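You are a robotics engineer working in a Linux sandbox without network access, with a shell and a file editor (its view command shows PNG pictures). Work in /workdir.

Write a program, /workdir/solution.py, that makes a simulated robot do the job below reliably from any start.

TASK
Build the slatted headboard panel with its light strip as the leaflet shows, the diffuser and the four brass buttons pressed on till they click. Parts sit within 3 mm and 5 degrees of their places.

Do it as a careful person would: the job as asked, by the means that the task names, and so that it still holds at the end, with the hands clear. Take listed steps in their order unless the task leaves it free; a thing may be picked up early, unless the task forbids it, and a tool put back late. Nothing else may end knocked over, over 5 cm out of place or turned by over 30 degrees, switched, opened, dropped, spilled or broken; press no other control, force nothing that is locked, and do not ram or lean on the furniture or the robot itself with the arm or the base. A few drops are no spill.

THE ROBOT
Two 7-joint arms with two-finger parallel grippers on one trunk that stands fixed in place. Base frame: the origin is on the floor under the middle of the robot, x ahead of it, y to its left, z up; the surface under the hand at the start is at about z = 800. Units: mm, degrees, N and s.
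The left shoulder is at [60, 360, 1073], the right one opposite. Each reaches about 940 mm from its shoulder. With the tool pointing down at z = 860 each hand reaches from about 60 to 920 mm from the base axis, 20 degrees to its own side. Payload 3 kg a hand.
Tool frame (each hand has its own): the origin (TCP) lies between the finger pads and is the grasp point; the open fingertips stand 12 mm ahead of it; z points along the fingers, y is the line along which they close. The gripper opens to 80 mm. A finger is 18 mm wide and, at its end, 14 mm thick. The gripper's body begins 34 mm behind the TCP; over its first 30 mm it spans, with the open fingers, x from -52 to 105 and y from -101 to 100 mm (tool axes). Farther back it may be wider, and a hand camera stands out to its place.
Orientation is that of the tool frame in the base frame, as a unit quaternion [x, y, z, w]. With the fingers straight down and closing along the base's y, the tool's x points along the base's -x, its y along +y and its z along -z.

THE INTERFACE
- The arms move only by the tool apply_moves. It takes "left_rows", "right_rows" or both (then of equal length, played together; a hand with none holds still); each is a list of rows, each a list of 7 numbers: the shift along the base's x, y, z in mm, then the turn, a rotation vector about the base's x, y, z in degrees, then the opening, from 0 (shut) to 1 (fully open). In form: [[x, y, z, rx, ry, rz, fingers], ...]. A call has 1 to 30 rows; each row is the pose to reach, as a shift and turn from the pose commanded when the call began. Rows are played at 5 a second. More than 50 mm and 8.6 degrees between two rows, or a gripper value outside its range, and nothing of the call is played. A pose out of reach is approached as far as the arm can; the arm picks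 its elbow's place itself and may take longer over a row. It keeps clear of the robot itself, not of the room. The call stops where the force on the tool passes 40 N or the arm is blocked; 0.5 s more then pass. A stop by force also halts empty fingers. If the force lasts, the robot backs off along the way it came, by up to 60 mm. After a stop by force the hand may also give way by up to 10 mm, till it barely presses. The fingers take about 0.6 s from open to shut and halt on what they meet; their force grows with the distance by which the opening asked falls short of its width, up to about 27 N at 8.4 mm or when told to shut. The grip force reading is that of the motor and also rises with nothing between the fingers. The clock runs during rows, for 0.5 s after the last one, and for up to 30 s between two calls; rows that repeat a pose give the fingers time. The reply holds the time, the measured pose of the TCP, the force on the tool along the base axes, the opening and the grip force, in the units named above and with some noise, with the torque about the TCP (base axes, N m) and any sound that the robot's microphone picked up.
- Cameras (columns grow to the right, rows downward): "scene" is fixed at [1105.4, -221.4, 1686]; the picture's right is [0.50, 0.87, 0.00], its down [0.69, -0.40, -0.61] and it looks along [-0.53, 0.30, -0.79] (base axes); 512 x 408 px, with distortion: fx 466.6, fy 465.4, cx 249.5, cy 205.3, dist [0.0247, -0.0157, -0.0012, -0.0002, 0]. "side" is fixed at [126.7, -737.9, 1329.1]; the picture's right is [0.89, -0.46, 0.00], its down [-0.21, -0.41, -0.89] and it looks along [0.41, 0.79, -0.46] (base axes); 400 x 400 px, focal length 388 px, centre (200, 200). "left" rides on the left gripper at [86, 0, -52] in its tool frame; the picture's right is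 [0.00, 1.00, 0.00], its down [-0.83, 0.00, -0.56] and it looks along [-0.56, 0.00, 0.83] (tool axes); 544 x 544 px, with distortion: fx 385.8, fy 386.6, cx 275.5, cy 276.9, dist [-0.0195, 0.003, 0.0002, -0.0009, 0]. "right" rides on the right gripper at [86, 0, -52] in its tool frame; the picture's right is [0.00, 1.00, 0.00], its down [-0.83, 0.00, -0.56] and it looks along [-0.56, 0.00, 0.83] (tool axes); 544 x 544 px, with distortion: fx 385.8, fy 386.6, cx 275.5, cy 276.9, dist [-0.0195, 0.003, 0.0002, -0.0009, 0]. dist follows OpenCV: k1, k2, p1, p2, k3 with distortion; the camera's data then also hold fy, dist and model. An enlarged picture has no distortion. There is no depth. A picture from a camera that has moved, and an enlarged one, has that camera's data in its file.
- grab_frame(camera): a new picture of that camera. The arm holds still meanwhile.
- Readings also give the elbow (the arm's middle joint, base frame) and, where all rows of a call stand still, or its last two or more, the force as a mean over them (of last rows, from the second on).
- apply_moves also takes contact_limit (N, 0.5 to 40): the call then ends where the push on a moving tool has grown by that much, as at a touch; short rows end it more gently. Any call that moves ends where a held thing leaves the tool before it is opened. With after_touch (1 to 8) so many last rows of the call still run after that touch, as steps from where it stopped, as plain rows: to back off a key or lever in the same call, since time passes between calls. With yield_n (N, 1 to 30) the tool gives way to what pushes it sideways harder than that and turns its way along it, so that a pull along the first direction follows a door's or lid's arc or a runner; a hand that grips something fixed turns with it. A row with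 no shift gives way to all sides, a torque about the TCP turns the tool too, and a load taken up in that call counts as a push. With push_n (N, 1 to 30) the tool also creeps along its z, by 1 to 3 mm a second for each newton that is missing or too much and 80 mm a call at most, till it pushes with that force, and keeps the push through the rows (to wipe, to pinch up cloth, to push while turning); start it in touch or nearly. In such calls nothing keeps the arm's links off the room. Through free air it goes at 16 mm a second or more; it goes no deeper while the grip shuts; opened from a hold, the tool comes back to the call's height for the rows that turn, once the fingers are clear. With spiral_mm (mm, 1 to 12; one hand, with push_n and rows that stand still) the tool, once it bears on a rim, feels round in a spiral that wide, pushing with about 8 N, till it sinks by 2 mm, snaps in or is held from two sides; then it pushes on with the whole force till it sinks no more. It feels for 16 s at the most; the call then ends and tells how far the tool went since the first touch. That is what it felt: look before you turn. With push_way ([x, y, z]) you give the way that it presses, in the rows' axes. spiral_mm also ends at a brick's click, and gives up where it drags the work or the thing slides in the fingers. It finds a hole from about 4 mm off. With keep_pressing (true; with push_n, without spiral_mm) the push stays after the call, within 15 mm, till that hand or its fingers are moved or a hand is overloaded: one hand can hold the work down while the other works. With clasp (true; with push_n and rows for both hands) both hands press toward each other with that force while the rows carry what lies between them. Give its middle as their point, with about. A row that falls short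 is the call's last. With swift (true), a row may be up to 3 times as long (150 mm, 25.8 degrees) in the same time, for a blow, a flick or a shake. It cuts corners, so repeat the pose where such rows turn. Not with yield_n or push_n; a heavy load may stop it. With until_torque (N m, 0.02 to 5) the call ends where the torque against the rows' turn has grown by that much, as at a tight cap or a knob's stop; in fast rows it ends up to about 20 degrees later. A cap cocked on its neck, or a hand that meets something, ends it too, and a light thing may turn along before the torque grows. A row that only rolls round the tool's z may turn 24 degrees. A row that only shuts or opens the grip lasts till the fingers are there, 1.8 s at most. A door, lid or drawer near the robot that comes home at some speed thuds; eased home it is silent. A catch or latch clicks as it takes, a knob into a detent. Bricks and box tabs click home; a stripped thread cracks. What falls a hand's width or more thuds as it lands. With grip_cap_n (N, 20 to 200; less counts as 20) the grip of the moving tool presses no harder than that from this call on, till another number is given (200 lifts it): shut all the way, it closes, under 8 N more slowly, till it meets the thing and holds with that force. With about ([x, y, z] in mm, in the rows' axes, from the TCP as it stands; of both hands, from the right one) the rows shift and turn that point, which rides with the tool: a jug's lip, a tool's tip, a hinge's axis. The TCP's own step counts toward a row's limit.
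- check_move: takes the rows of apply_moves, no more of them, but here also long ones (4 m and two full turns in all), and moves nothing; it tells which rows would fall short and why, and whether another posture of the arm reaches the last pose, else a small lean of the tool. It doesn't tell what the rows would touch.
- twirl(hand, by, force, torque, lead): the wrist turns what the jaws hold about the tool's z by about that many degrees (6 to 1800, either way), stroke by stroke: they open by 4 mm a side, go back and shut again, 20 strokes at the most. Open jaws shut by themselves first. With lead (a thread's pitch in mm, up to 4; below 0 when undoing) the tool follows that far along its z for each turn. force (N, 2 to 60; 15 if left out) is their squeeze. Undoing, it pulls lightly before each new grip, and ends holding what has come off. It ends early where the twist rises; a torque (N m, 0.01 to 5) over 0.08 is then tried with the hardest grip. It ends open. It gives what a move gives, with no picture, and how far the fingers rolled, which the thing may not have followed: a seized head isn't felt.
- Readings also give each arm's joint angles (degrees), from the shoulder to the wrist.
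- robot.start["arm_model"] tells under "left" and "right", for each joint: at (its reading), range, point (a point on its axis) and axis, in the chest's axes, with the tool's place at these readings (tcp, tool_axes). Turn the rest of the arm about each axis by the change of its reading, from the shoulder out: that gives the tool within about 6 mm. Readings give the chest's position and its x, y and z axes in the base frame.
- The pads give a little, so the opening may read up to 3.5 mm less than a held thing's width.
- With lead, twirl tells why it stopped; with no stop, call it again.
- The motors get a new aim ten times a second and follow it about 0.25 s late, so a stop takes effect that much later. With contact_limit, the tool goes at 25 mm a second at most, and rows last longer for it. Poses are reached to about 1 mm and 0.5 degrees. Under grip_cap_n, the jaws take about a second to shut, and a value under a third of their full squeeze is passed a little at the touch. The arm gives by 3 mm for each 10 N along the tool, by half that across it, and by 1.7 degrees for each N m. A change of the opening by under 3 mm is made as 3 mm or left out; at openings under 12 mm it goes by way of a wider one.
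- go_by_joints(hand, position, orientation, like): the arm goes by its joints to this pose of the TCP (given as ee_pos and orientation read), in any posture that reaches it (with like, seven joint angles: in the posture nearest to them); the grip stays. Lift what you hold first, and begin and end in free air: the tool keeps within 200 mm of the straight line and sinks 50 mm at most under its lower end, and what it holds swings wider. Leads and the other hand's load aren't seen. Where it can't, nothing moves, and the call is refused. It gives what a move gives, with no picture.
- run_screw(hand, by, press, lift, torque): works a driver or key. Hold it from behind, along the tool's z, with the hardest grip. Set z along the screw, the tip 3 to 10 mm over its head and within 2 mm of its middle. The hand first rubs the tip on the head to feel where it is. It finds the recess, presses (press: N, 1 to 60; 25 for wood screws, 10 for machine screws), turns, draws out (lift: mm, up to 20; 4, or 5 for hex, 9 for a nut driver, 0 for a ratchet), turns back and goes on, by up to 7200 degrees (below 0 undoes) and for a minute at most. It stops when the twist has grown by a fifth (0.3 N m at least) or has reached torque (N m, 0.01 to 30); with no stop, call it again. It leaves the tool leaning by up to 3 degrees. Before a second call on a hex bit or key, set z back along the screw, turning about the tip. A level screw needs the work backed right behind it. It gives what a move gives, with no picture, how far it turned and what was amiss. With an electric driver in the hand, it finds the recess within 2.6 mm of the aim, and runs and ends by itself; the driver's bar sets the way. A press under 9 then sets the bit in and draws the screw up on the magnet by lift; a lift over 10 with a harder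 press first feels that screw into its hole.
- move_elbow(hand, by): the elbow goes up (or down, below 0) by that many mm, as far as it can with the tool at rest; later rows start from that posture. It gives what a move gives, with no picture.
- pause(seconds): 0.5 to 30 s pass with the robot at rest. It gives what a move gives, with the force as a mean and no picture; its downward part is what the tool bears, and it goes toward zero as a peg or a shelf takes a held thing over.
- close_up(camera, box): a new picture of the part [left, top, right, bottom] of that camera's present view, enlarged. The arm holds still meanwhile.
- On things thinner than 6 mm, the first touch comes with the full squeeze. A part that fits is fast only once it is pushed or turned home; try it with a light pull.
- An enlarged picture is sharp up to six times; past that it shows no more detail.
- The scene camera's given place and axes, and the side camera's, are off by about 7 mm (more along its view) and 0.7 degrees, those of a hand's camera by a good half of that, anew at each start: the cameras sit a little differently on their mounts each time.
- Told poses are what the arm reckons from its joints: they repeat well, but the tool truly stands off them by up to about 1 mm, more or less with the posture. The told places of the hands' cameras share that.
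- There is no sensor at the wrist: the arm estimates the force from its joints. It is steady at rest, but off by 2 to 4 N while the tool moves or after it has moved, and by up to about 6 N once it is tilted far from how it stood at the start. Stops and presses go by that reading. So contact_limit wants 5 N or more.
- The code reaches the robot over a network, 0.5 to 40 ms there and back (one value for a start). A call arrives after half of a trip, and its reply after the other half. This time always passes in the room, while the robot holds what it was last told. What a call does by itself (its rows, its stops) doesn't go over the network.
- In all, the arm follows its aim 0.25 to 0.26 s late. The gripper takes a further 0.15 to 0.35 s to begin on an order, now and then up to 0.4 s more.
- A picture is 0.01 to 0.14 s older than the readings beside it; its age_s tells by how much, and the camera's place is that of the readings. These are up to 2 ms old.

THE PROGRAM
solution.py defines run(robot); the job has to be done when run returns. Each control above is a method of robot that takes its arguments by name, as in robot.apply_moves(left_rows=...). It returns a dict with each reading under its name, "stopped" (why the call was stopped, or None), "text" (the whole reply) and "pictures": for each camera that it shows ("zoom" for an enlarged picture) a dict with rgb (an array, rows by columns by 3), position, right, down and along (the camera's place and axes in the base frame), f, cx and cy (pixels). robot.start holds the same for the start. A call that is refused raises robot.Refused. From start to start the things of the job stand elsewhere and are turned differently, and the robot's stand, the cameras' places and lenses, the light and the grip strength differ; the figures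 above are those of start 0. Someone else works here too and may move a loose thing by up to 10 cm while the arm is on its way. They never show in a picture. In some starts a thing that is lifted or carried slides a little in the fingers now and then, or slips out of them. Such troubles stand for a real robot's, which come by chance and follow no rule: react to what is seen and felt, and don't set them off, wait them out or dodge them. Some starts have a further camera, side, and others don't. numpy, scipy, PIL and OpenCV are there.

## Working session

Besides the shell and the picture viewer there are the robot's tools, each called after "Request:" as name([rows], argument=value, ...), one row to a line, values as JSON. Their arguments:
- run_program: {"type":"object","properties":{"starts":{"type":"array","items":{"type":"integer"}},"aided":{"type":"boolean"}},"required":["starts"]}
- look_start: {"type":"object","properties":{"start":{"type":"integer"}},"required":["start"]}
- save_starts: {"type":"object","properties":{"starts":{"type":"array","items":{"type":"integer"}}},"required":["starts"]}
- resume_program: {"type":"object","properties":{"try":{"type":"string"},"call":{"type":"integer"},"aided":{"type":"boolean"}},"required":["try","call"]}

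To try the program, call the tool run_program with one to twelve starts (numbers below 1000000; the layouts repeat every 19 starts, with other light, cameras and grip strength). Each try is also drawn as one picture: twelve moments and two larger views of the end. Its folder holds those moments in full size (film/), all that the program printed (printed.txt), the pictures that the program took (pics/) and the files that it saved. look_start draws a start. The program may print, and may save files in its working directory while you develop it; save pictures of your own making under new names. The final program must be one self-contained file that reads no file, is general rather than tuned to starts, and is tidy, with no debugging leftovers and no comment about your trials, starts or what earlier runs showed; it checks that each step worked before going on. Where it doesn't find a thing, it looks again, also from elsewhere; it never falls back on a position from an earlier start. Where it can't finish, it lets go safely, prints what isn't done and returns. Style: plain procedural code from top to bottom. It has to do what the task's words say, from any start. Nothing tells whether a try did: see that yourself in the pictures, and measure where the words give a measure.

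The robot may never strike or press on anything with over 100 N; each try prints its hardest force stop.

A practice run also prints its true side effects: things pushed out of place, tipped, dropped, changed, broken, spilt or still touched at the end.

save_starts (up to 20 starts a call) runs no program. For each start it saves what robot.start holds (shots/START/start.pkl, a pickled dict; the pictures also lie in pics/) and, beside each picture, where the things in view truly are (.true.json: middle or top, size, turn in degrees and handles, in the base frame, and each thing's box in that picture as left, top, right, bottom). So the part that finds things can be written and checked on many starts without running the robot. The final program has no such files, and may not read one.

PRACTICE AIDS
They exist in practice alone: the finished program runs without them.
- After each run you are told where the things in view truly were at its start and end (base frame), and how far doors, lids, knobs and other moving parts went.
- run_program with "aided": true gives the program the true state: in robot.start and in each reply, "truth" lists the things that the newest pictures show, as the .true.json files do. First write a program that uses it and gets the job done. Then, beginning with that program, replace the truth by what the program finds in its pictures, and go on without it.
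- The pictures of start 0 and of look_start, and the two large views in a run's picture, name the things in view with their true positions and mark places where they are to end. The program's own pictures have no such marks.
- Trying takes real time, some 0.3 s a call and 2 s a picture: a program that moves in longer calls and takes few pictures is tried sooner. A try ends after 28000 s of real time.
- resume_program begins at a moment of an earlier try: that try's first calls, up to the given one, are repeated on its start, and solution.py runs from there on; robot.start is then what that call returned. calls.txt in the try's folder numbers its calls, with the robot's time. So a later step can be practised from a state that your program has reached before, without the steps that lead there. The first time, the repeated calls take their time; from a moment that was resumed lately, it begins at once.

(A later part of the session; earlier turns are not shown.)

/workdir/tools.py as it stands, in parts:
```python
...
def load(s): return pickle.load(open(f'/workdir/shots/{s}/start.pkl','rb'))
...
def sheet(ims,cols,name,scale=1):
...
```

```bash
cd /workdir; ls; wc -l *.py; cat tools.py; cat m2.py
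```

```text
lib0.py
lib1.py
lib2.py
m1.py
m2.py
m3.py
m4.py
pics
runs
shots
solution.py
start0
tools.py
v
   36 lib0.py
   40 lib1.py
   67 lib2.py
   27 m1.py
   96 m2.py
   49 m3.py
   25 m4.py
   98 solution.py
   25 tools.py
  463 total
import pickle, json, numpy as np, cv2, glob
from PIL import Image
def load(s): return pickle.load(open(f'/workdir/shots/{s}/start.pkl','rb'))
def truth(s):
    out={}
    for f in glob.glob(f'/workdir/shots/{s}/pics/*.true.json'):
        for t in json.load(open(f))['things']:
            out[(t['name'],tuple(t['centre']))]=t
    return sorted(out.values(),key=lambda t:(t['name'],t['centre']))
def sheet(ims,cols,name,scale=1):
    ims=[cv2.resize(i,None,fx=scale,fy=scale,interpolation=cv2.INTER_CUBIC) if scale!=1 else i for i in ims]
    h=max(i.shape[0] for i in ims); w=max(i.shape[1] for i in ims)
    rows=(len(ims)+cols-1)//cols
    S=np.zeros((rows*h,cols*w,3),np.uint8)
    for k,i in enumerate(ims):
        if i.ndim==2: i=np.dstack([i]*3)
        S[(k//cols)*h:(k//cols)*h+i.shape[0],(k%cols)*w:(k%cols)*w+i.shape[1]]=i
    Image.fromarray(S).save(name)
def rd(f): return np.array(Image.open(f).convert('RGB'))
def pics(run): return [f for f in sorted(glob.glob(f'/workdir/runs/{run}*/pics/*.png')) if '/000_' not in f]
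def pic(f):
    p=json.load(open(f[:-4]+'.json'))
    for k in('position','right','down','along','dist'):
        if k in p: p[k]=np.array(p[k],float)
    p['rgb']=rd(f); return p
from tools import *
from scipy.spatial.transform import Rotation as Rot
from scipy.optimize import least_squares
def view(p):
    v=dict(p); v['img']=cv2.GaussianBlur(p['rgb'].astype(np.float32),(0,0),0.7)
    R=np.array([p['right'],p['down'],p['along']]); u,_,w=np.linalg.svd(R); v['R0']=u@w; v['c0']=np.array(p['position'],float); return v
def cam(v,m):
    return Rot.from_rotvec(m[3:6],degrees=True).as_matrix()@v['R0'], v['c0']+v['R0'].T@m[:3]
def proj(v,m,X):
    R,c=cam(v,m); d=(X-c)@R.T; x=d[:,0]/d[:,2]; y=d[:,1]/d[:,2]
    if 'dist' in v:
        k1,k2,p1,p2,k3=v['dist']; r=x*x+y*y; s=1+k1*r+k2*r*r
        x,y=x*s+2*p1*x*y+p2*(r+2*x*x),y*s+p1*(r+2*y*y)+2*p2*x*y
    o=m[6] if len(m)>6 and 'dist' not in v else 0
    return np.stack([v['cx']+v['f']*x+o,v['cy']+v.get('fy',v['f'])*y+o],-1)
def seg(a,b,n):
    a=np.array(a,float);b=np.array(b,float); t=(np.arange(n)+0.5)/n*0.8+0.1
    return np.hstack([a+(b-a)*t[:,None],np.tile((b-a)/np.linalg.norm(b-a),(n,1))])
def rect(x0,x1,y0,y1,z,nx,ny): return [seg([x0,y,z],[x1,y,z],nx) for y in(y0,y1)]+[seg([x,y0,z],[x,y1,z],ny) for x in (x0,x1)]
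def circ(c,r,n):
    a=np.arange(n)*2*np.pi/n; return np.stack([c[0]+r*np.cos(a),c[1]+r*np.sin(a),c[2]+0*a,-np.sin(a),np.cos(a),0*a],1)
def sil(c,r,z0,z1,eye,n):
    d=np.array(eye[:2])-c; L=np.linalg.norm(d); a=np.arctan2(d[1],d[0]); b=np.arccos(min(r/L,1))
    return [seg([*(c+r*np.array([np.cos(a+s*b),np.sin(a+s*b)])),z0],[*(c+r*np.array([np.cos(a+s*b),np.sin(a+s*b)])),z1],n) for s in(-1,1)]
def hidden(P,eye,boxes):
    d=eye-P; d=np.where(abs(d)<1e-9,1e-9,d); out=np.zeros(len(P),bool)
    for lo,hi in boxes:
        a=(np.array(lo)+0.15-P)/d; b=(np.array(hi)-0.15-P)/d
        out|=np.maximum(np.minimum(a,b).max(1),0)<np.minimum(np.maximum(a,b).min(1),1)
    return out
def match(v,m,E,reach):
    uv=proj(v,m,E[:,:3]); t=proj(v,m,E[:,:3]+0.3*E[:,3:])-uv; L=np.linalg.norm(t,axis=1); t/=L[:,None]; n=np.stack([-t[:,1],t[:,0]],1)
    s=np.arange(-reach-1,reach+1.01,0.5)
    pts=uv[:,None,None]+s[None,:,None,None]*n[:,None,None]+np.array([-1.5,0,1.5])[None,None,:,None]*t[:,None,None]
    pts=pts.reshape(len(uv),-1,2).astype(np.float32)
    I=cv2.remap(v['img'],pts[...,0],pts[...,1],cv2.INTER_LINEAR).reshape(len(uv),len(s),3,3).mean(2)
    g=np.linalg.norm(I[:,2:]-I[:,:-2],axis=2); s=s[1:-1]
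    pk=(g[:,1:-1]>=g[:,2:])&(g[:,1:-1]>=g[:,:-2]); sc=pk*np.minimum(g[:,1:-1],25)*np.exp(-0.5*(s[1:-1]/(0.6*reach))**2)
    k=sc.argmax(1)+1; i=np.arange(len(k)); a,b,c=g[i,k-1],g[i,k],g[i,k+1]
    off=s[k]+0.25*(a-c)/np.minimum(a-2*b+c,-1e-6)
    ok=(sc.max(1)>1.5)&(uv.min(1)>reach+3)&(uv.max(1)<541-reach)&(L>0.08*v['f']/300)
    return uv+off[:,None]*n,n,ok*np.minimum(b/15,1)
def fit(views,models,par,free,reaches,verbose=True):
    par=dict(par)
    def mount(q,v): return np.array([q[v['h']+k] for k in('cx','cy','cz','rx','ry','rz')]+[q['zo']])
    for rmm in reaches:
        M=[]
        for v in views:
            m=mount(par,v); eye=cam(v,m)[1]; E,B=models(par,eye)
            R,c=cam(v,m); dep=(E[:,:3]-c)@R[2]; uv=proj(v,m,E[:,:3])
            vis=np.where(~hidden(E[:,:3],eye,B)&(dep>30)&(uv.min(1)>0)&(uv.max(1)<544)&(np.linalg.norm(E[:,:3]-c,axis=1)<dep*1.5))[0]
            if len(vis)<3: continue
            reach=max(2,round(rmm*v['f']/np.median(dep[vis])))
            q,n,w=match(v,m,E[vis],reach)
            if 'dist' in v: w=w*~((q[:,1]>370)&((q[:,0]<170)|(q[:,0]>380)))
            k=w>0; M.append((v,eye,vis[k],q[k],n[k],w[k]*np.median(dep[vis])/v['f']))
        def res(x):
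            q=dict(par); q.update(zip(free,x))
            return np.concatenate([w*((proj(v,mount(q,v),models(q,eye)[0][vis,:3])-qq)*n).sum(1) for v,eye,vis,qq,n,w in M]+[0.01*(x-x0)])
        x0=np.array([par[k] for k in free],float)
        r=least_squares(res,x0,loss='cauchy',f_scale=max(0.25,rmm/4),max_nfev=8)
        par.update(zip(free,r.x))
        if verbose: print(rmm,len(r.fun),'med',np.median(abs(r.fun)).round(3))
    if verbose: print({k:round(float(par[k]),2) for k in free})
    return par,M,mount
def draw(M,models,par,mount):
    out=[]
    for v,eye,vis,q,n,w in M:
        im=cv2.resize(v['rgb'],None,fx=1.5,fy=1.5); 
        for a in proj(v,mount(par,v),models(par,eye)[0][vis,:3]): cv2.circle(im,(int(a[0]*1.5+0.75),int(a[1]*1.5+0.75)),1,(0,255,0),-1)
        out.append(im)
    return out
def place(E,B,x,y,z,yaw):
    R=Rot.from_euler('z',yaw,degrees=True).as_matrix(); t=np.array([x,y,z]); E=np.vstack(E)
    return np.hstack([E[:,:3]@R.T+t,E[:,3:]@R.T]),[(np.minimum(R@lo,R@hi)+t,np.maximum(R@lo,R@hi)+t) for lo,hi in B]
def panel(q,eye):
    E=rect(-q['pw'],q['pw'],-q['pl'],q['pl'],0,30,40); e=eye-[q['px'],q['py'],q['pz']]; B=[]
    for sx in(-1,1):
        for sy in(-1,1):
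            for x,y,h,n in((q['sx'],q['sy'],q['sh'],4),(q['tx'],q['ty'],q['th'],10)):
                c=np.array([sx*x,sy*y]); E+=sil(c,q['dr'],0,h-3,e,n)+[circ([*c,h],q['tr'],12)]
    return place(E,B,q['px'],q['py'],q['pz'],q['pyaw'])
P0=dict(px=582,py=130,pz=822,pyaw=0,pw=106,pl=152,sx=47,sy=136,sh=14,tx=93,ty=110,th=48,dr=4,tr=2.3,zo=0)
for h in 'LR': P0.update({h+k:0 for k in('cx','cy','cz','rx','ry','rz')})
ML=['L'+k for k in('cx','cy','cz','rx','ry','rz')];MR=['R'+k for k in('cx','cy','cz','rx','ry','rz')]
def getv(F,h): 
    V=[view(pic(f)) for f in F]
    for v in V: v['h']=h
    return V
if __name__=='__main__':
    V=getv(pics('004')[:16],'L'); W=[v for v in V if 'dist' in v]
    par,M,mount=fit(W,panel,P0,['px','py','pyaw','Lcx','Lcy','Lcz'],[10,7,5])
    par,M,mount=fit(W,panel,par,['px','py','pz','pyaw','pw','pl','sx','sy','tx','ty']+ML,[4,3,2])
    par,M,mount=fit(V,panel,par,['px','py','pz','pyaw','pw','pl','sx','sy','tx','ty','sh','th','dr','tr','zo']+ML,[2,1.5,1,0.7])
    pickle.dump(par,open('v/par.pkl','wb'))
    D=draw(M,panel,par,mount); sheet([D[i] for i in(1,7,12,13)],2,'v/a.png')
```

```bash
cd /workdir; cat m3.py; cat m4.py; cat lib2.py; tail -n 80 solution.py
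```

```text
from m2 import *
def prism(prof,y0,y1,ny,dens):
    E=[]
    for i,(x,z) in enumerate(prof):
        x2,z2=prof[(i+1)%len(prof)]
        E.append(seg([x,y0,z],[x,y1,z],ny))
        for y in(y0,y1): E.append(seg([x,y,z],[x2,y,z2],dens[i] if dens else 4))
    return E
def box(l,w,h): return rect(-l/2,l/2,-w/2,w/2,h,20,4)+rect(-l/2,l/2,-w/2,w/2,0,8,2)+[seg([x,y,0],[x,y,h],3) for x in(-l/2,l/2) for y in(-w/2,w/2)],[(np.array([-l/2,-w/2,0]),np.array([l/2,w/2,h]))]
def batten(q):
    L=q['bl']/2; w=q['bw']/2; h=q['bh']; f=q['bf']; prof=[(-L,0),(-L,h)]; B=[(np.array([-L,-w,0]),np.array([L,w,f]))]; last=-L
    for k in range(-3,4):
        a,b=k*q['pitch']-q['nw']/2,k*q['pitch']+q['nw']/2
        c=q['ch'] if k>-3 else 0; d=q['ch'] if k<3 else 0
        prof+=[(a-c,h),(a,h-c-1e-3),(a,f),(b,f),(b,h-d-1e-3),(b+d,h)]; B.append((np.array([last,-w,0]),np.array([a,w,h-1]))); last=b
    prof+=[(L,h),(L,0)]; B.append((np.array([last,-w,0]),np.array([L,w,h])))
    return prism(prof,-w,w,3,None)+[circ([s*q['hx'],0,h],q['hr'],16) for s in(-1,1)],B
def slat(q):
    L=80;w=q['sw']/2;h=q['sH'];a=q['snx']-q['snw']/2;b=a+q['snw'];d=q['snd']
    prof=[(-L,0),(-L,h),(L,h),(L,0),(b,0),(b,d),(a,d),(a,0),(-a,0),(-a,d),(-b,d),(-b,0)]
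    A=np.array
    return prism(prof,-w,w,3,[4,20,4,3,2,4,2,6,2,4,2,3]),[(A([-L,-w,d]),A([L,w,h])),(A([-L,-w,0]),A([-b,w,h])),(A([b,-w,0]),A([L,w,h])),(A([-a,-w,0]),A([a,w,h]))]
def rail(q):
    A=np.array;h=q['rh'];t=q['rt'];a=-q['rw']/2;b=q['rw']/2;c=a+q['rb']
    prof=[(a,0),(a,h),(b,h),(b,h-t),(c,h-t),(c,0)]
    E=np.vstack(prism(prof,-150,150,20,None)); E=E[:,[1,0,2,4,3,5]]
    return [E]+[circ([s*q['rhx'],q['rhy'],h],q['rhr'],16) for s in(-1,1)],[(A([-150,a,0]),A([150,c,h])),(A([-150,a,h-t]),A([150,b,h]))]
def strip(q):
    E,B=box(130,q['stw'],q['sth'])
    for k in range(8): x=(k-3.5)*q['lp']; E+=rect(x-q['ls'],x+q['ls'],-q['ls'],q['ls'],q['sth']+q['lh'],2,2)
    return E,B
def allm(q,eye):
    O=np.array([q['ox'],q['oy'],q['oz']])
    L=[panel(q,eye)]
    L+=[place(*box(160,q['dw'],q['dh']),*(O+[422,42,812]),90),place(*strip(q),*(O+[422,218,812]),90)]
    b=batten(q); L+=[place(*b,*(O+[552,y,812]),0) for y in(-70,-123)]
    b=slat(q); L+=[place(*b,*(O+[x,405,812]),90) for x in(422,473,524)]
    b=rail(q); L+=[place(*b,*(O+[552,y,812]),0) for y in(-180,)]
    return np.vstack([e for e,b in L]),sum([b for e,b in L],[])
if __name__=='__main__':
    par=pickle.load(open('v/par.pkl','rb'))
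    par.update(ox=0,oy=0,oz=0,bl=295,bw=22,bh=20,bf=10,pitch=37,nw=21,ch=1.3,hx=136,hr=4.5,sw=20,sH=27,snx=46,snw=23,snd=3,rh=38,rt=4,rw=32,rb=22,rhx=112,rhy=-5,rhr=4.5,stw=12,sth=10.5,lp=15,ls=3,lh=0.3,dw=20,dh=9)
    V=getv(pics('004')[:25]+pics('003')[7:14],'L'); W=[v for v in V if 'dist' in v]
    pan=['px','py','pz','pyaw','pw','pl','sx','sy','tx','ty','sh','th','ox','oy','oz']
    par,M,mount=fit(W,allm,par,pan+ML+['pitch','hx'],[3,2])
    free=pan+ML+'dr tr zo bl bw bh bf pitch nw ch hx hr sw sH snx snw snd rh rt rw rb rhx rhy rhr stw sth lp ls dw dh'.split()
    par,M,mount=fit(V,allm,par,free,[2,1.2,0.8])
    pickle.dump(par,open('v/par2.pkl','wb'))
    D=draw(M,allm,par,mount); sheet([D[i] for i in(21,24,27,31)],2,'v/a.png')
from m3 import *
par=pickle.load(open('v/par2.pkl','rb'))
def place6(E,B,q,pre):
    R=Rot.from_euler('ZYX',[q[pre+'yaw'],q[pre+'pit'],q[pre+'rol']],degrees=True).as_matrix(); t=np.array([q[pre+k] for k in 'xyz'])
    return R,t
import m2
def chan(q,eye):
    E,B=slat(dict(sw=q['cw'],sH=q['cH'],snx=45,snw=q['cnw'],snd=q['cnd']))
    E+=rect(-q['gl']/2,q['gl']/2,-q['gw']/2,q['gw']/2,q['cH'],20,6)
    R,t=place6(E,B,q,'c_'); E=np.vstack(E); e=(eye-t)@R
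    hid=hidden(E[:,:3],e,B)
    G=np.vstack(rect(-q['gl']/2,q['gl']/2,-q['gw']/2,q['gw']/2,q['cH']-q['gd'],20,6))
    X=G[:,:3]+(e-G[:,:3])*(q['gd']/(e[2]-G[:,2]))[:,None]
    hid=np.r_[hid,(abs(X[:,0])>q['gl']/2)|(abs(X[:,1])>q['gw']/2)]; E=np.vstack([E,G])
    if 'eye' not in cache or not any(np.allclose(eye,k,atol=1) for k,_ in cache['eye']): cache.setdefault('eye',[]).append((eye,hid))
    hid=[h for k,h in cache['eye'] if np.allclose(eye,k,atol=1)][0]
    E=E[~hid]
    return np.hstack([E[:,:3]@R.T+t,E[:,3:]@R.T]),[]
cache={}
par.update(cw=20,cH=18,cnw=23,cnd=4,gl=131,gw=13,gd=5,c_x=596.5,c_y=589,c_z=811.5,c_yaw=-33,c_pit=-10,c_rol=-4)
V=getv(pics('003')[14:18],'L')
P=['c_x','c_y','c_z','c_yaw','c_pit','c_rol']
par,M,mount=fit(V[::2],chan,par,P,[6,4,3,2]); cache.clear()
par,M,mount=fit(V,chan,par,P+'cw cH cnw cnd gl gw gd'.split(),[1.5,1,0.7])
sheet(draw(M,chan,par,mount),2,'v/a.png')
import numpy as np, pickle
from scipy.spatial.transform import Rotation as Rot
DOWN=np.diag([-1.,1,-1])
SH={'left':np.array([60,360,1073.]),'right':np.array([60,-360,1073.])}
SIDE={'left':1,'right':-1}
CAM=np.array([86.,0,-52]); ALONG=np.array([-0.5625,0,0.8268])
S={}
def rot(axis,deg): return Rot.from_euler(axis,deg,degrees=True).as_matrix()
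def turn(v): return Rot.from_rotvec(v,degrees=True).as_matrix()
def rvec(R): return Rot.from_matrix(R).as_rotvec(degrees=True)
def told(h):
    r=S['last']; return np.array(r[h+'_ee_pos'],float),Rot.from_quat(r[h+'_orientation']).as_matrix()
def init(robot):
    S.update(robot=robot,last=robot.start); S['cmd']={h:told(h) for h in SH}; S['open']={h:80 for h in SH}
def bearing(h,p): return np.degrees(np.arctan2(p[1]-SH[h][1],p[0]-SH[h][0]))
def split(h,p,R):
    z=R[:,2]; ax=np.cross([0,0,-1],z); n=np.linalg.norm(ax)
    lean=ax/max(n,1e-9)*np.degrees(np.arctan2(n,-z[2]))
    flat=turn(-lean)@R@DOWN; yaw=np.degrees(np.arctan2(flat[1,0],flat[0,0]))
    mid=bearing(h,p-207*z)-45*SIDE[h]
    return lean,mid+(yaw-mid+180)%360-180,mid
def margin(h,p,R):
    z=R[:,2]; F=p-207*z-SH[h]; f=F
    for _ in range(3):
        u=f-(f@z)*z; W=F-88*u/np.linalg.norm(u); d=np.linalg.norm(W); a=W/d
        up=np.array([0,0,1.])-a[2]*a; up/=np.linalg.norm(up)
        ang=np.arccos(np.clip((d*d+393**2-327**2)/(2*d*393),-1,1))+np.radians(12)
        f=np.cos(ang)*a-np.sin(ang)*up
    lean,yaw,mid=split(h,p,R)
    return min(d-213,715-d,3*(160-abs(yaw-mid)),3*np.degrees(np.arccos(f@z)))
def rows_for(h,way,g,step=45):
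    p0,R0=S['cmd'][h]; pa,Ra=p0,R0; out=[]
    for p,R in way:
        la,ya,_=split(h,pa,Ra); lb,yb,_=split(h,p,R)
        n=int(max(1,np.ceil(np.linalg.norm(p-pa)/step),np.ceil((abs(yb-ya)+np.linalg.norm(lb-la))/8)))
        for t in np.arange(1,n+1)/n: out.append((pa+(p-pa)*t,turn(la+(lb-la)*t)@rot('z',ya+(yb-ya)*t)@DOWN))
        pa,Ra=p,R
    return out
def go(h,way,g=None,step=45,**kw):
    g=S['open'][h] if g is None else g; S['open'][h]=g
    P=rows_for(h,way,g,step); P.append(P[-1])
    while P:
        part,P=P[:30],P[30:]; p0,R0=S['cmd'][h]
        r=S['last']=S['robot'].apply_moves(**{h+'_rows':[[*map(float,p-p0),*map(float,rvec(R@R0.T)),g/80] for p,R in part]},**kw)
        p,R=told(h); e=np.linalg.norm(p-part[-1][0]); a=np.linalg.norm(rvec(R@part[-1][1].T))
        bad=r['stopped'] or e>3 or a>1.5
        S['cmd'][h]=(p,R) if bad else part[-1]
        if bad: print('SHORT',h,part[-1][0].round(),round(e,1),round(a,1),r['stopped'],r[h+'_joint angles'],'margin',margin(h,*part[-1]),r['text'].split('\n')[0]); return False
    return True
def view_pose(target,dist,yaw,tilt,ahead=6):
    R=rot('z',yaw)@rot('y',34.2-tilt)@DOWN
    d=rot('z',yaw)@np.array([np.sin(np.radians(tilt-ahead)),0,-np.cos(np.radians(tilt-ahead))])
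    return np.array(target,float)-dist*d-R@CAM,R
def look(h,target,dist,yaw,tilt):
    for dt in (0,8,-8,16,24,32):
        p,R=view_pose(target,dist,yaw,tilt+dt)
        if margin(h,p,R)>25: break
    else: print('no view',h,target,yaw,tilt); return None
    go(h,[(p,R)])
    return shot(h)
def shot(h): return S['robot'].grab_frame(camera=h)['pictures'][h]
def proj(p,X):
    d=np.asarray(X,float)-p['position']; z=d@p['along']
    return np.stack([p['cx']+p['f']*(d@p['right'])/z,p['cy']+p.get('fy',p['f'])*(d@p['down'])/z],-1)
def zoom(h,p,X,half):
    u,v=proj(p,X); u=min(max(u,half),544-half); v=min(max(v,half),544-half)
    return S['robot'].close_up(camera=h,box=[float(u-half),float(v-half),float(u+half),float(v+half)])['pictures']['zoom']
    flat=turn(-lean)@R@DOWN; yaw=np.degrees(np.arctan2(flat[1,0],flat[0,0]))
    mid=bearing(h,p-207*z)-45*SIDE[h]
    return lean,mid+(yaw-mid+180)%360-180,mid
def margin(h,p,R):
    z=R[:,2]; F=p-207*z-SH[h]; f=F
    for _ in range(3):
        u=f-(f@z)*z; W=F-88*u/np.linalg.norm(u); d=np.linalg.norm(W); a=W/d
        up=np.array([0,0,1.])-a[2]*a; up/=np.linalg.norm(up)
        ang=np.arccos(np.clip((d*d+393**2-327**2)/(2*d*393),-1,1))+np.radians(12)
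        f=np.cos(ang)*a-np.sin(ang)*up
    lean,yaw,mid=split(h,p,R)
    return min(d-213,715-d,3*(160-abs(yaw-mid)),3*np.degrees(np.arccos(f@z)))
def rows_for(h,way,g,step=45):
    p0,R0=S['cmd'][h]; pa,Ra=p0,R0; out=[]
    for p,R in way:
        la,ya,_=split(h,pa,Ra); lb,yb,_=split(h,p,R)
        n=int(max(1,np.ceil(np.linalg.norm(p-pa)/step),np.ceil((abs(yb-ya)+np.linalg.norm(lb-la))/8)))
        for t in np.arange(1,n+1)/n: out.append((pa+(p-pa)*t,turn(la+(lb-la)*t)@rot('z',ya+(yb-ya)*t)@DOWN))
        pa,Ra=p,R
    return out
def go(h,way,g=None,step=45,**kw):
    g=S['open'][h] if g is None else g; S['open'][h]=g
    P=rows_for(h,way,g,step); P.append(P[-1])
    while P:
        part,P=P[:30],P[30:]; p0,R0=S['cmd'][h]
        r=S['last']=S['robot'].apply_moves(**{h+'_rows':[[*map(float,p-p0),*map(float,rvec(R@R0.T)),g/80] for p,R in part]},**kw)
        p,R=told(h); e=np.linalg.norm(p-part[-1][0]); a=np.linalg.norm(rvec(R@part[-1][1].T))
        bad=r['stopped'] or e>3 or a>1.5
        S['cmd'][h]=(p,R) if bad else part[-1]
        if bad: print('SHORT',h,part[-1][0].round(),round(e,1),round(a,1),r['stopped'],r[h+'_joint angles'],'margin',margin(h,*part[-1]),r['text'].split('\n')[0]); return False
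    return True
def view_pose(target,dist,yaw,tilt,ahead=6):
    R=rot('z',yaw)@rot('y',34.2-tilt)@DOWN
    d=rot('z',yaw)@np.array([np.sin(np.radians(tilt-ahead)),0,-np.cos(np.radians(tilt-ahead))])
    return np.array(target,float)-dist*d-R@CAM,R
def look(h,target,dist,yaw,tilt):
    for dt in (0,8,-8,16,24,32):
        p,R=view_pose(target,dist,yaw,tilt+dt)
        if margin(h,p,R)>25: break
    else: print('no view',h,target,yaw,tilt); return None
    go(h,[(p,R)])
    return shot(h)
def shot(h): return S['robot'].grab_frame(camera=h)['pictures'][h]
def proj(p,X):
    d=np.asarray(X,float)-p['position']; z=d@p['along']
    return np.stack([p['cx']+p['f']*(d@p['right'])/z,p['cy']+p.get('fy',p['f'])*(d@p['down'])/z],-1)
def zoom(h,p,X,half):
    u,v=proj(p,X); u=min(max(u,half),544-half); v=min(max(v,half),544-half)
    return S['robot'].close_up(camera=h,box=[float(u-half),float(v-half),float(u+half),float(v+half)])['pictures']['zoom']
def run(robot):
    init(robot); T=robot.start['truth']
    T=T['things'] if isinstance(T,dict) else T
    ls=[t for t in T if t['name']=='light strip'][0]['centre']; C=np.array([ls[0]+158,ls[1]-88,824.])
    log=[]
    def rec(tag,h,p):
        if p is not None: log.append((tag,h,p,S['last'][h+'_finger_gap']))
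        return p
    def park(h): go(h,[(np.array([330,SIDE[h]*640,1180.]),rot('z',SIDE[h]*20)@DOWN)])
    for h in SH:
        p,R=told(h); go(h,[(np.array([p[0],p[1],1200.]),R)])
    for h,o in (('left','right'),('right','left')):
        park(o)
        if h=='left': rec('over',h,look(h,[530,80,824],500,0,14))
        b=bearing(h,C)
        for dy,tilt,d in ((0,10,370),(65,30,330),(-65,30,330),(0,45,330)):
            rec('cal',h,look(h,C,d,b+dy,tilt))
        Z=C+([20,350,0] if h=='left' else [0,-330,0])
        rec('zone',h,look(h,Z,430,-22,20)); rec('zone',h,look(h,Z,430,22,20))
        for t in T:
            c=np.array(t['centre'])
            if h=='left' and t['yaw']!=0 and ('slat' in t['name'] or 'channel' in t['name']):
                y=(t['yaw']+90)%180-90
                rec('near',h,look(h,c,270,y,30))
                y=(t['yaw']+180)%180-90
                rec('near',h,look(h,c,230,y,25))
            if h=='right' and 'button' in t['name'] and (t['tilt']!=0 or t is T[-1] or t is T[-2]):
                for y in(-35,35):
                    p=look(h,c,200,y,30)
                    if p: rec('button',h,zoom(h,p,c,45))
    pickle.dump(dict(C=C,T=T,log=log),open('survey.pkl','wb'))
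```

View /workdir/start0/pics/000_scene.png

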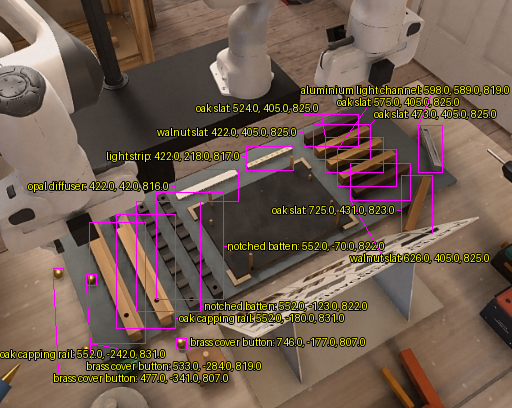

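```bash
cd /workdir; cat >> tools.py <<'E'
def survey(l):
    return pickle.load(open(glob.glob(f'/workdir/runs/00[789]_start{l+19}/survey.pkl')[0],'rb'))
E
python -c "
from tools import *
S=survey(1)
print([(t,h) for t,h,p,g in S['log']])
sheet([p['rgb'] for t,h,p,g in S['log'] if t in('over','cal','zone')][:12],4,'v/a.png',0.85)
sheet([[p['rgb'] for t,h,p,g in survey(l)['log']][0] for l in range(12)],4,'v/b.png',0.85)
for t in S['T']: print(t)
"; cat m1.py
```

```text
[('over', 'left'), ('cal', 'left'), ('cal', 'left'), ('cal', 'left'), ('cal', 'left'), ('zone', 'left'), ('zone', 'left'), ('near', 'left'), ('near', 'left'), ('near', 'left'), ('near', 'left'), ('near', 'left'), ('near', 'left'), ('near', 'left'), ('cal', 'right'), ('cal', 'right'), ('cal', 'right'), ('cal', 'right'), ('zone', 'right'), ('zone', 'right'), ('button', 'right'), ('button', 'right'), ('button', 'right'), ('button', 'right')]
{'name': 'notched batten', 'centre': [452.0, -220.0, 822.0], 'size': [295.0, 22.0, 20.0], 'yaw': 0.0, 'tilt': 0, 'foot_top_z': [812.0, 832.0]}
{'name': 'oak capping rail', 'centre': [452.0, -330.0, 831.0], 'size': [300.0, 32.0, 38.0], 'yaw': 0.0, 'tilt': 0, 'foot_top_z': [812.0, 850.0]}
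{'name': 'notched batten', 'centre': [452.0, -273.0, 822.0], 'size': [295.0, 22.0, 20.0], 'yaw': 0.0, 'tilt': 0, 'foot_top_z': [812.0, 832.0]}
{'name': 'oak capping rail', 'centre': [452.0, -392.0, 831.0], 'size': [300.0, 32.0, 38.0], 'yaw': 0.0, 'tilt': 0, 'foot_top_z': [812.0, 850.0]}
{'name': 'walnut slat', 'centre': [312.0, 319.0, 825.0], 'size': [20.0, 160.0, 27.0], 'yaw': -15.0, 'tilt': 0, 'foot_top_z': [812.0, 839.0]}
{'name': 'oak slat', 'centre': [580.0, 376.0, 825.0], 'size': [20.0, 160.0, 27.0], 'yaw': -167.0, 'tilt': 0, 'foot_top_z': [812.0, 839.0]}
{'name': 'oak slat', 'centre': [424.0, 255.0, 825.0], 'size': [20.0, 160.0, 27.0], 'yaw': 0.0, 'tilt': 0, 'foot_top_z': [812.0, 839.0]}
{'name': 'oak slat', 'centre': [475.0, 255.0, 825.0], 'size': [20.0, 160.0, 27.0], 'yaw': 0.0, 'tilt': 0, 'foot_top_z': [812.0, 839.0]}
{'name': 'walnut slat', 'centre': [526.0, 255.0, 825.0], 'size': [20.0, 160.0, 27.0], 'yaw': 0.0, 'tilt': 0, 'foot_top_z': [812.0, 839.0]}
{'name': 'oak slat', 'centre': [662.0, 228.0, 820.0], 'size': [20.0, 160.0, 27.0], 'yaw': 80.0, 'tilt': 5, 'foot_top_z': [800.0, 841.0]}
{'name': 'aluminium light channel', 'centre': [457.0, 435.0, 820.0], 'size': [20.0, 160.0, 18.0], 'yaw': -27.0, 'tilt': 9, 'foot_top_z': [800.0, 841.0]}
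{'name': 'light strip', 'centre': [322.0, 68.0, 817.0], 'size': [12.0, 130.0, 11.0], 'yaw': 0.0, 'tilt': 0, 'foot_top_z': [812.0, 823.0]}
{'name': 'opal diffuser', 'centre': [322.0, -108.0, 816.0], 'size': [20.0, 160.0, 9.0], 'yaw': 0.0, 'tilt': 0, 'foot_top_z': [812.0, 821.0]}
{'name': 'brass cover button', 'centre': [604.0, -505.0, 809.0], 'size': [18.0, 18.0, 15.0], 'yaw': -152.0, 'tilt': 151, 'foot_top_z': [796.0, 822.0]}
{'name': 'brass cover button', 'centre': [625.0, -268.0, 807.0], 'size': [18.0, 18.0, 15.0], 'yaw': -131.0, 'tilt': 0, 'foot_top_z': [800.0, 815.0]}
{'name': 'brass cover button', 'centre': [468.0, -489.0, 809.0], 'size': [18.0, 18.0, 15.0], 'yaw': -176.0, 'tilt': 90, 'foot_top_z': [798.0, 819.0]}
from tools import *
from scipy.spatial.transform import Rotation as Rot
def proj(p,X):
    d=np.asarray(X,float)-p['position']; z=d@p['along']
    x=(d@p['right'])/z; y=(d@p['down'])/z
    if 'dist' in p:
        k1,k2,p1,p2,k3=p['dist']; r=x*x+y*y; s=1+k1*r+k2*r*r
        x,y=x*s+2*p1*x*y+p2*(r+2*x*x),y*s+p1*(r+2*y*y)+2*p2*x*y
    return np.stack([p['cx']+p['f']*x,p['cy']+p.get('fy',p['f'])*y],-1)
def ortho(p,x0,x1,y0,y1,z,s):
    xs=np.arange(x1,x0,-1/s); ys=np.arange(y1,y0,-1/s)
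    X=np.stack(np.broadcast_arrays(xs[:,None],ys[None,:],np.array(float(z))),-1)
    uv=proj(p,X).astype(np.float32)
    return cv2.remap(p['rgb'],uv[...,0],uv[...,1],cv2.INTER_CUBIC)
def grid(im,x0,x1,y0,y1,s,step=20):
    im=im.copy()
    for x in range(int(np.ceil(x0/step))*step,x1,step):
        v=int((x1-x)*s); cv2.line(im,(0,v),(12,v),(0,255,0)); cv2.putText(im,str(x),(14,v+4),0,0.4,(0,255,0))
    for y in range(int(np.ceil(y0/step))*step,y1,step):
        u=int((y1-y)*s); cv2.line(im,(u,0),(u,12),(0,255,0)); cv2.putText(im,str(y),(u-12,24),0,0.4,(0,255,0))
    return im
if __name__=='__main__':
    p=pic('runs/003_start0/pics/010_left.png')
    a=grid(ortho(p,400,720,-110,340,822,3),400,720,-110,340,3)
    Image.fromarray(a).save('v/a.png')
    for f in pics('003'):
        p=pic(f); print(f[-13:],p['position'],p['along'],p['right'],p['f'],p['cx'],p['cy'])
```

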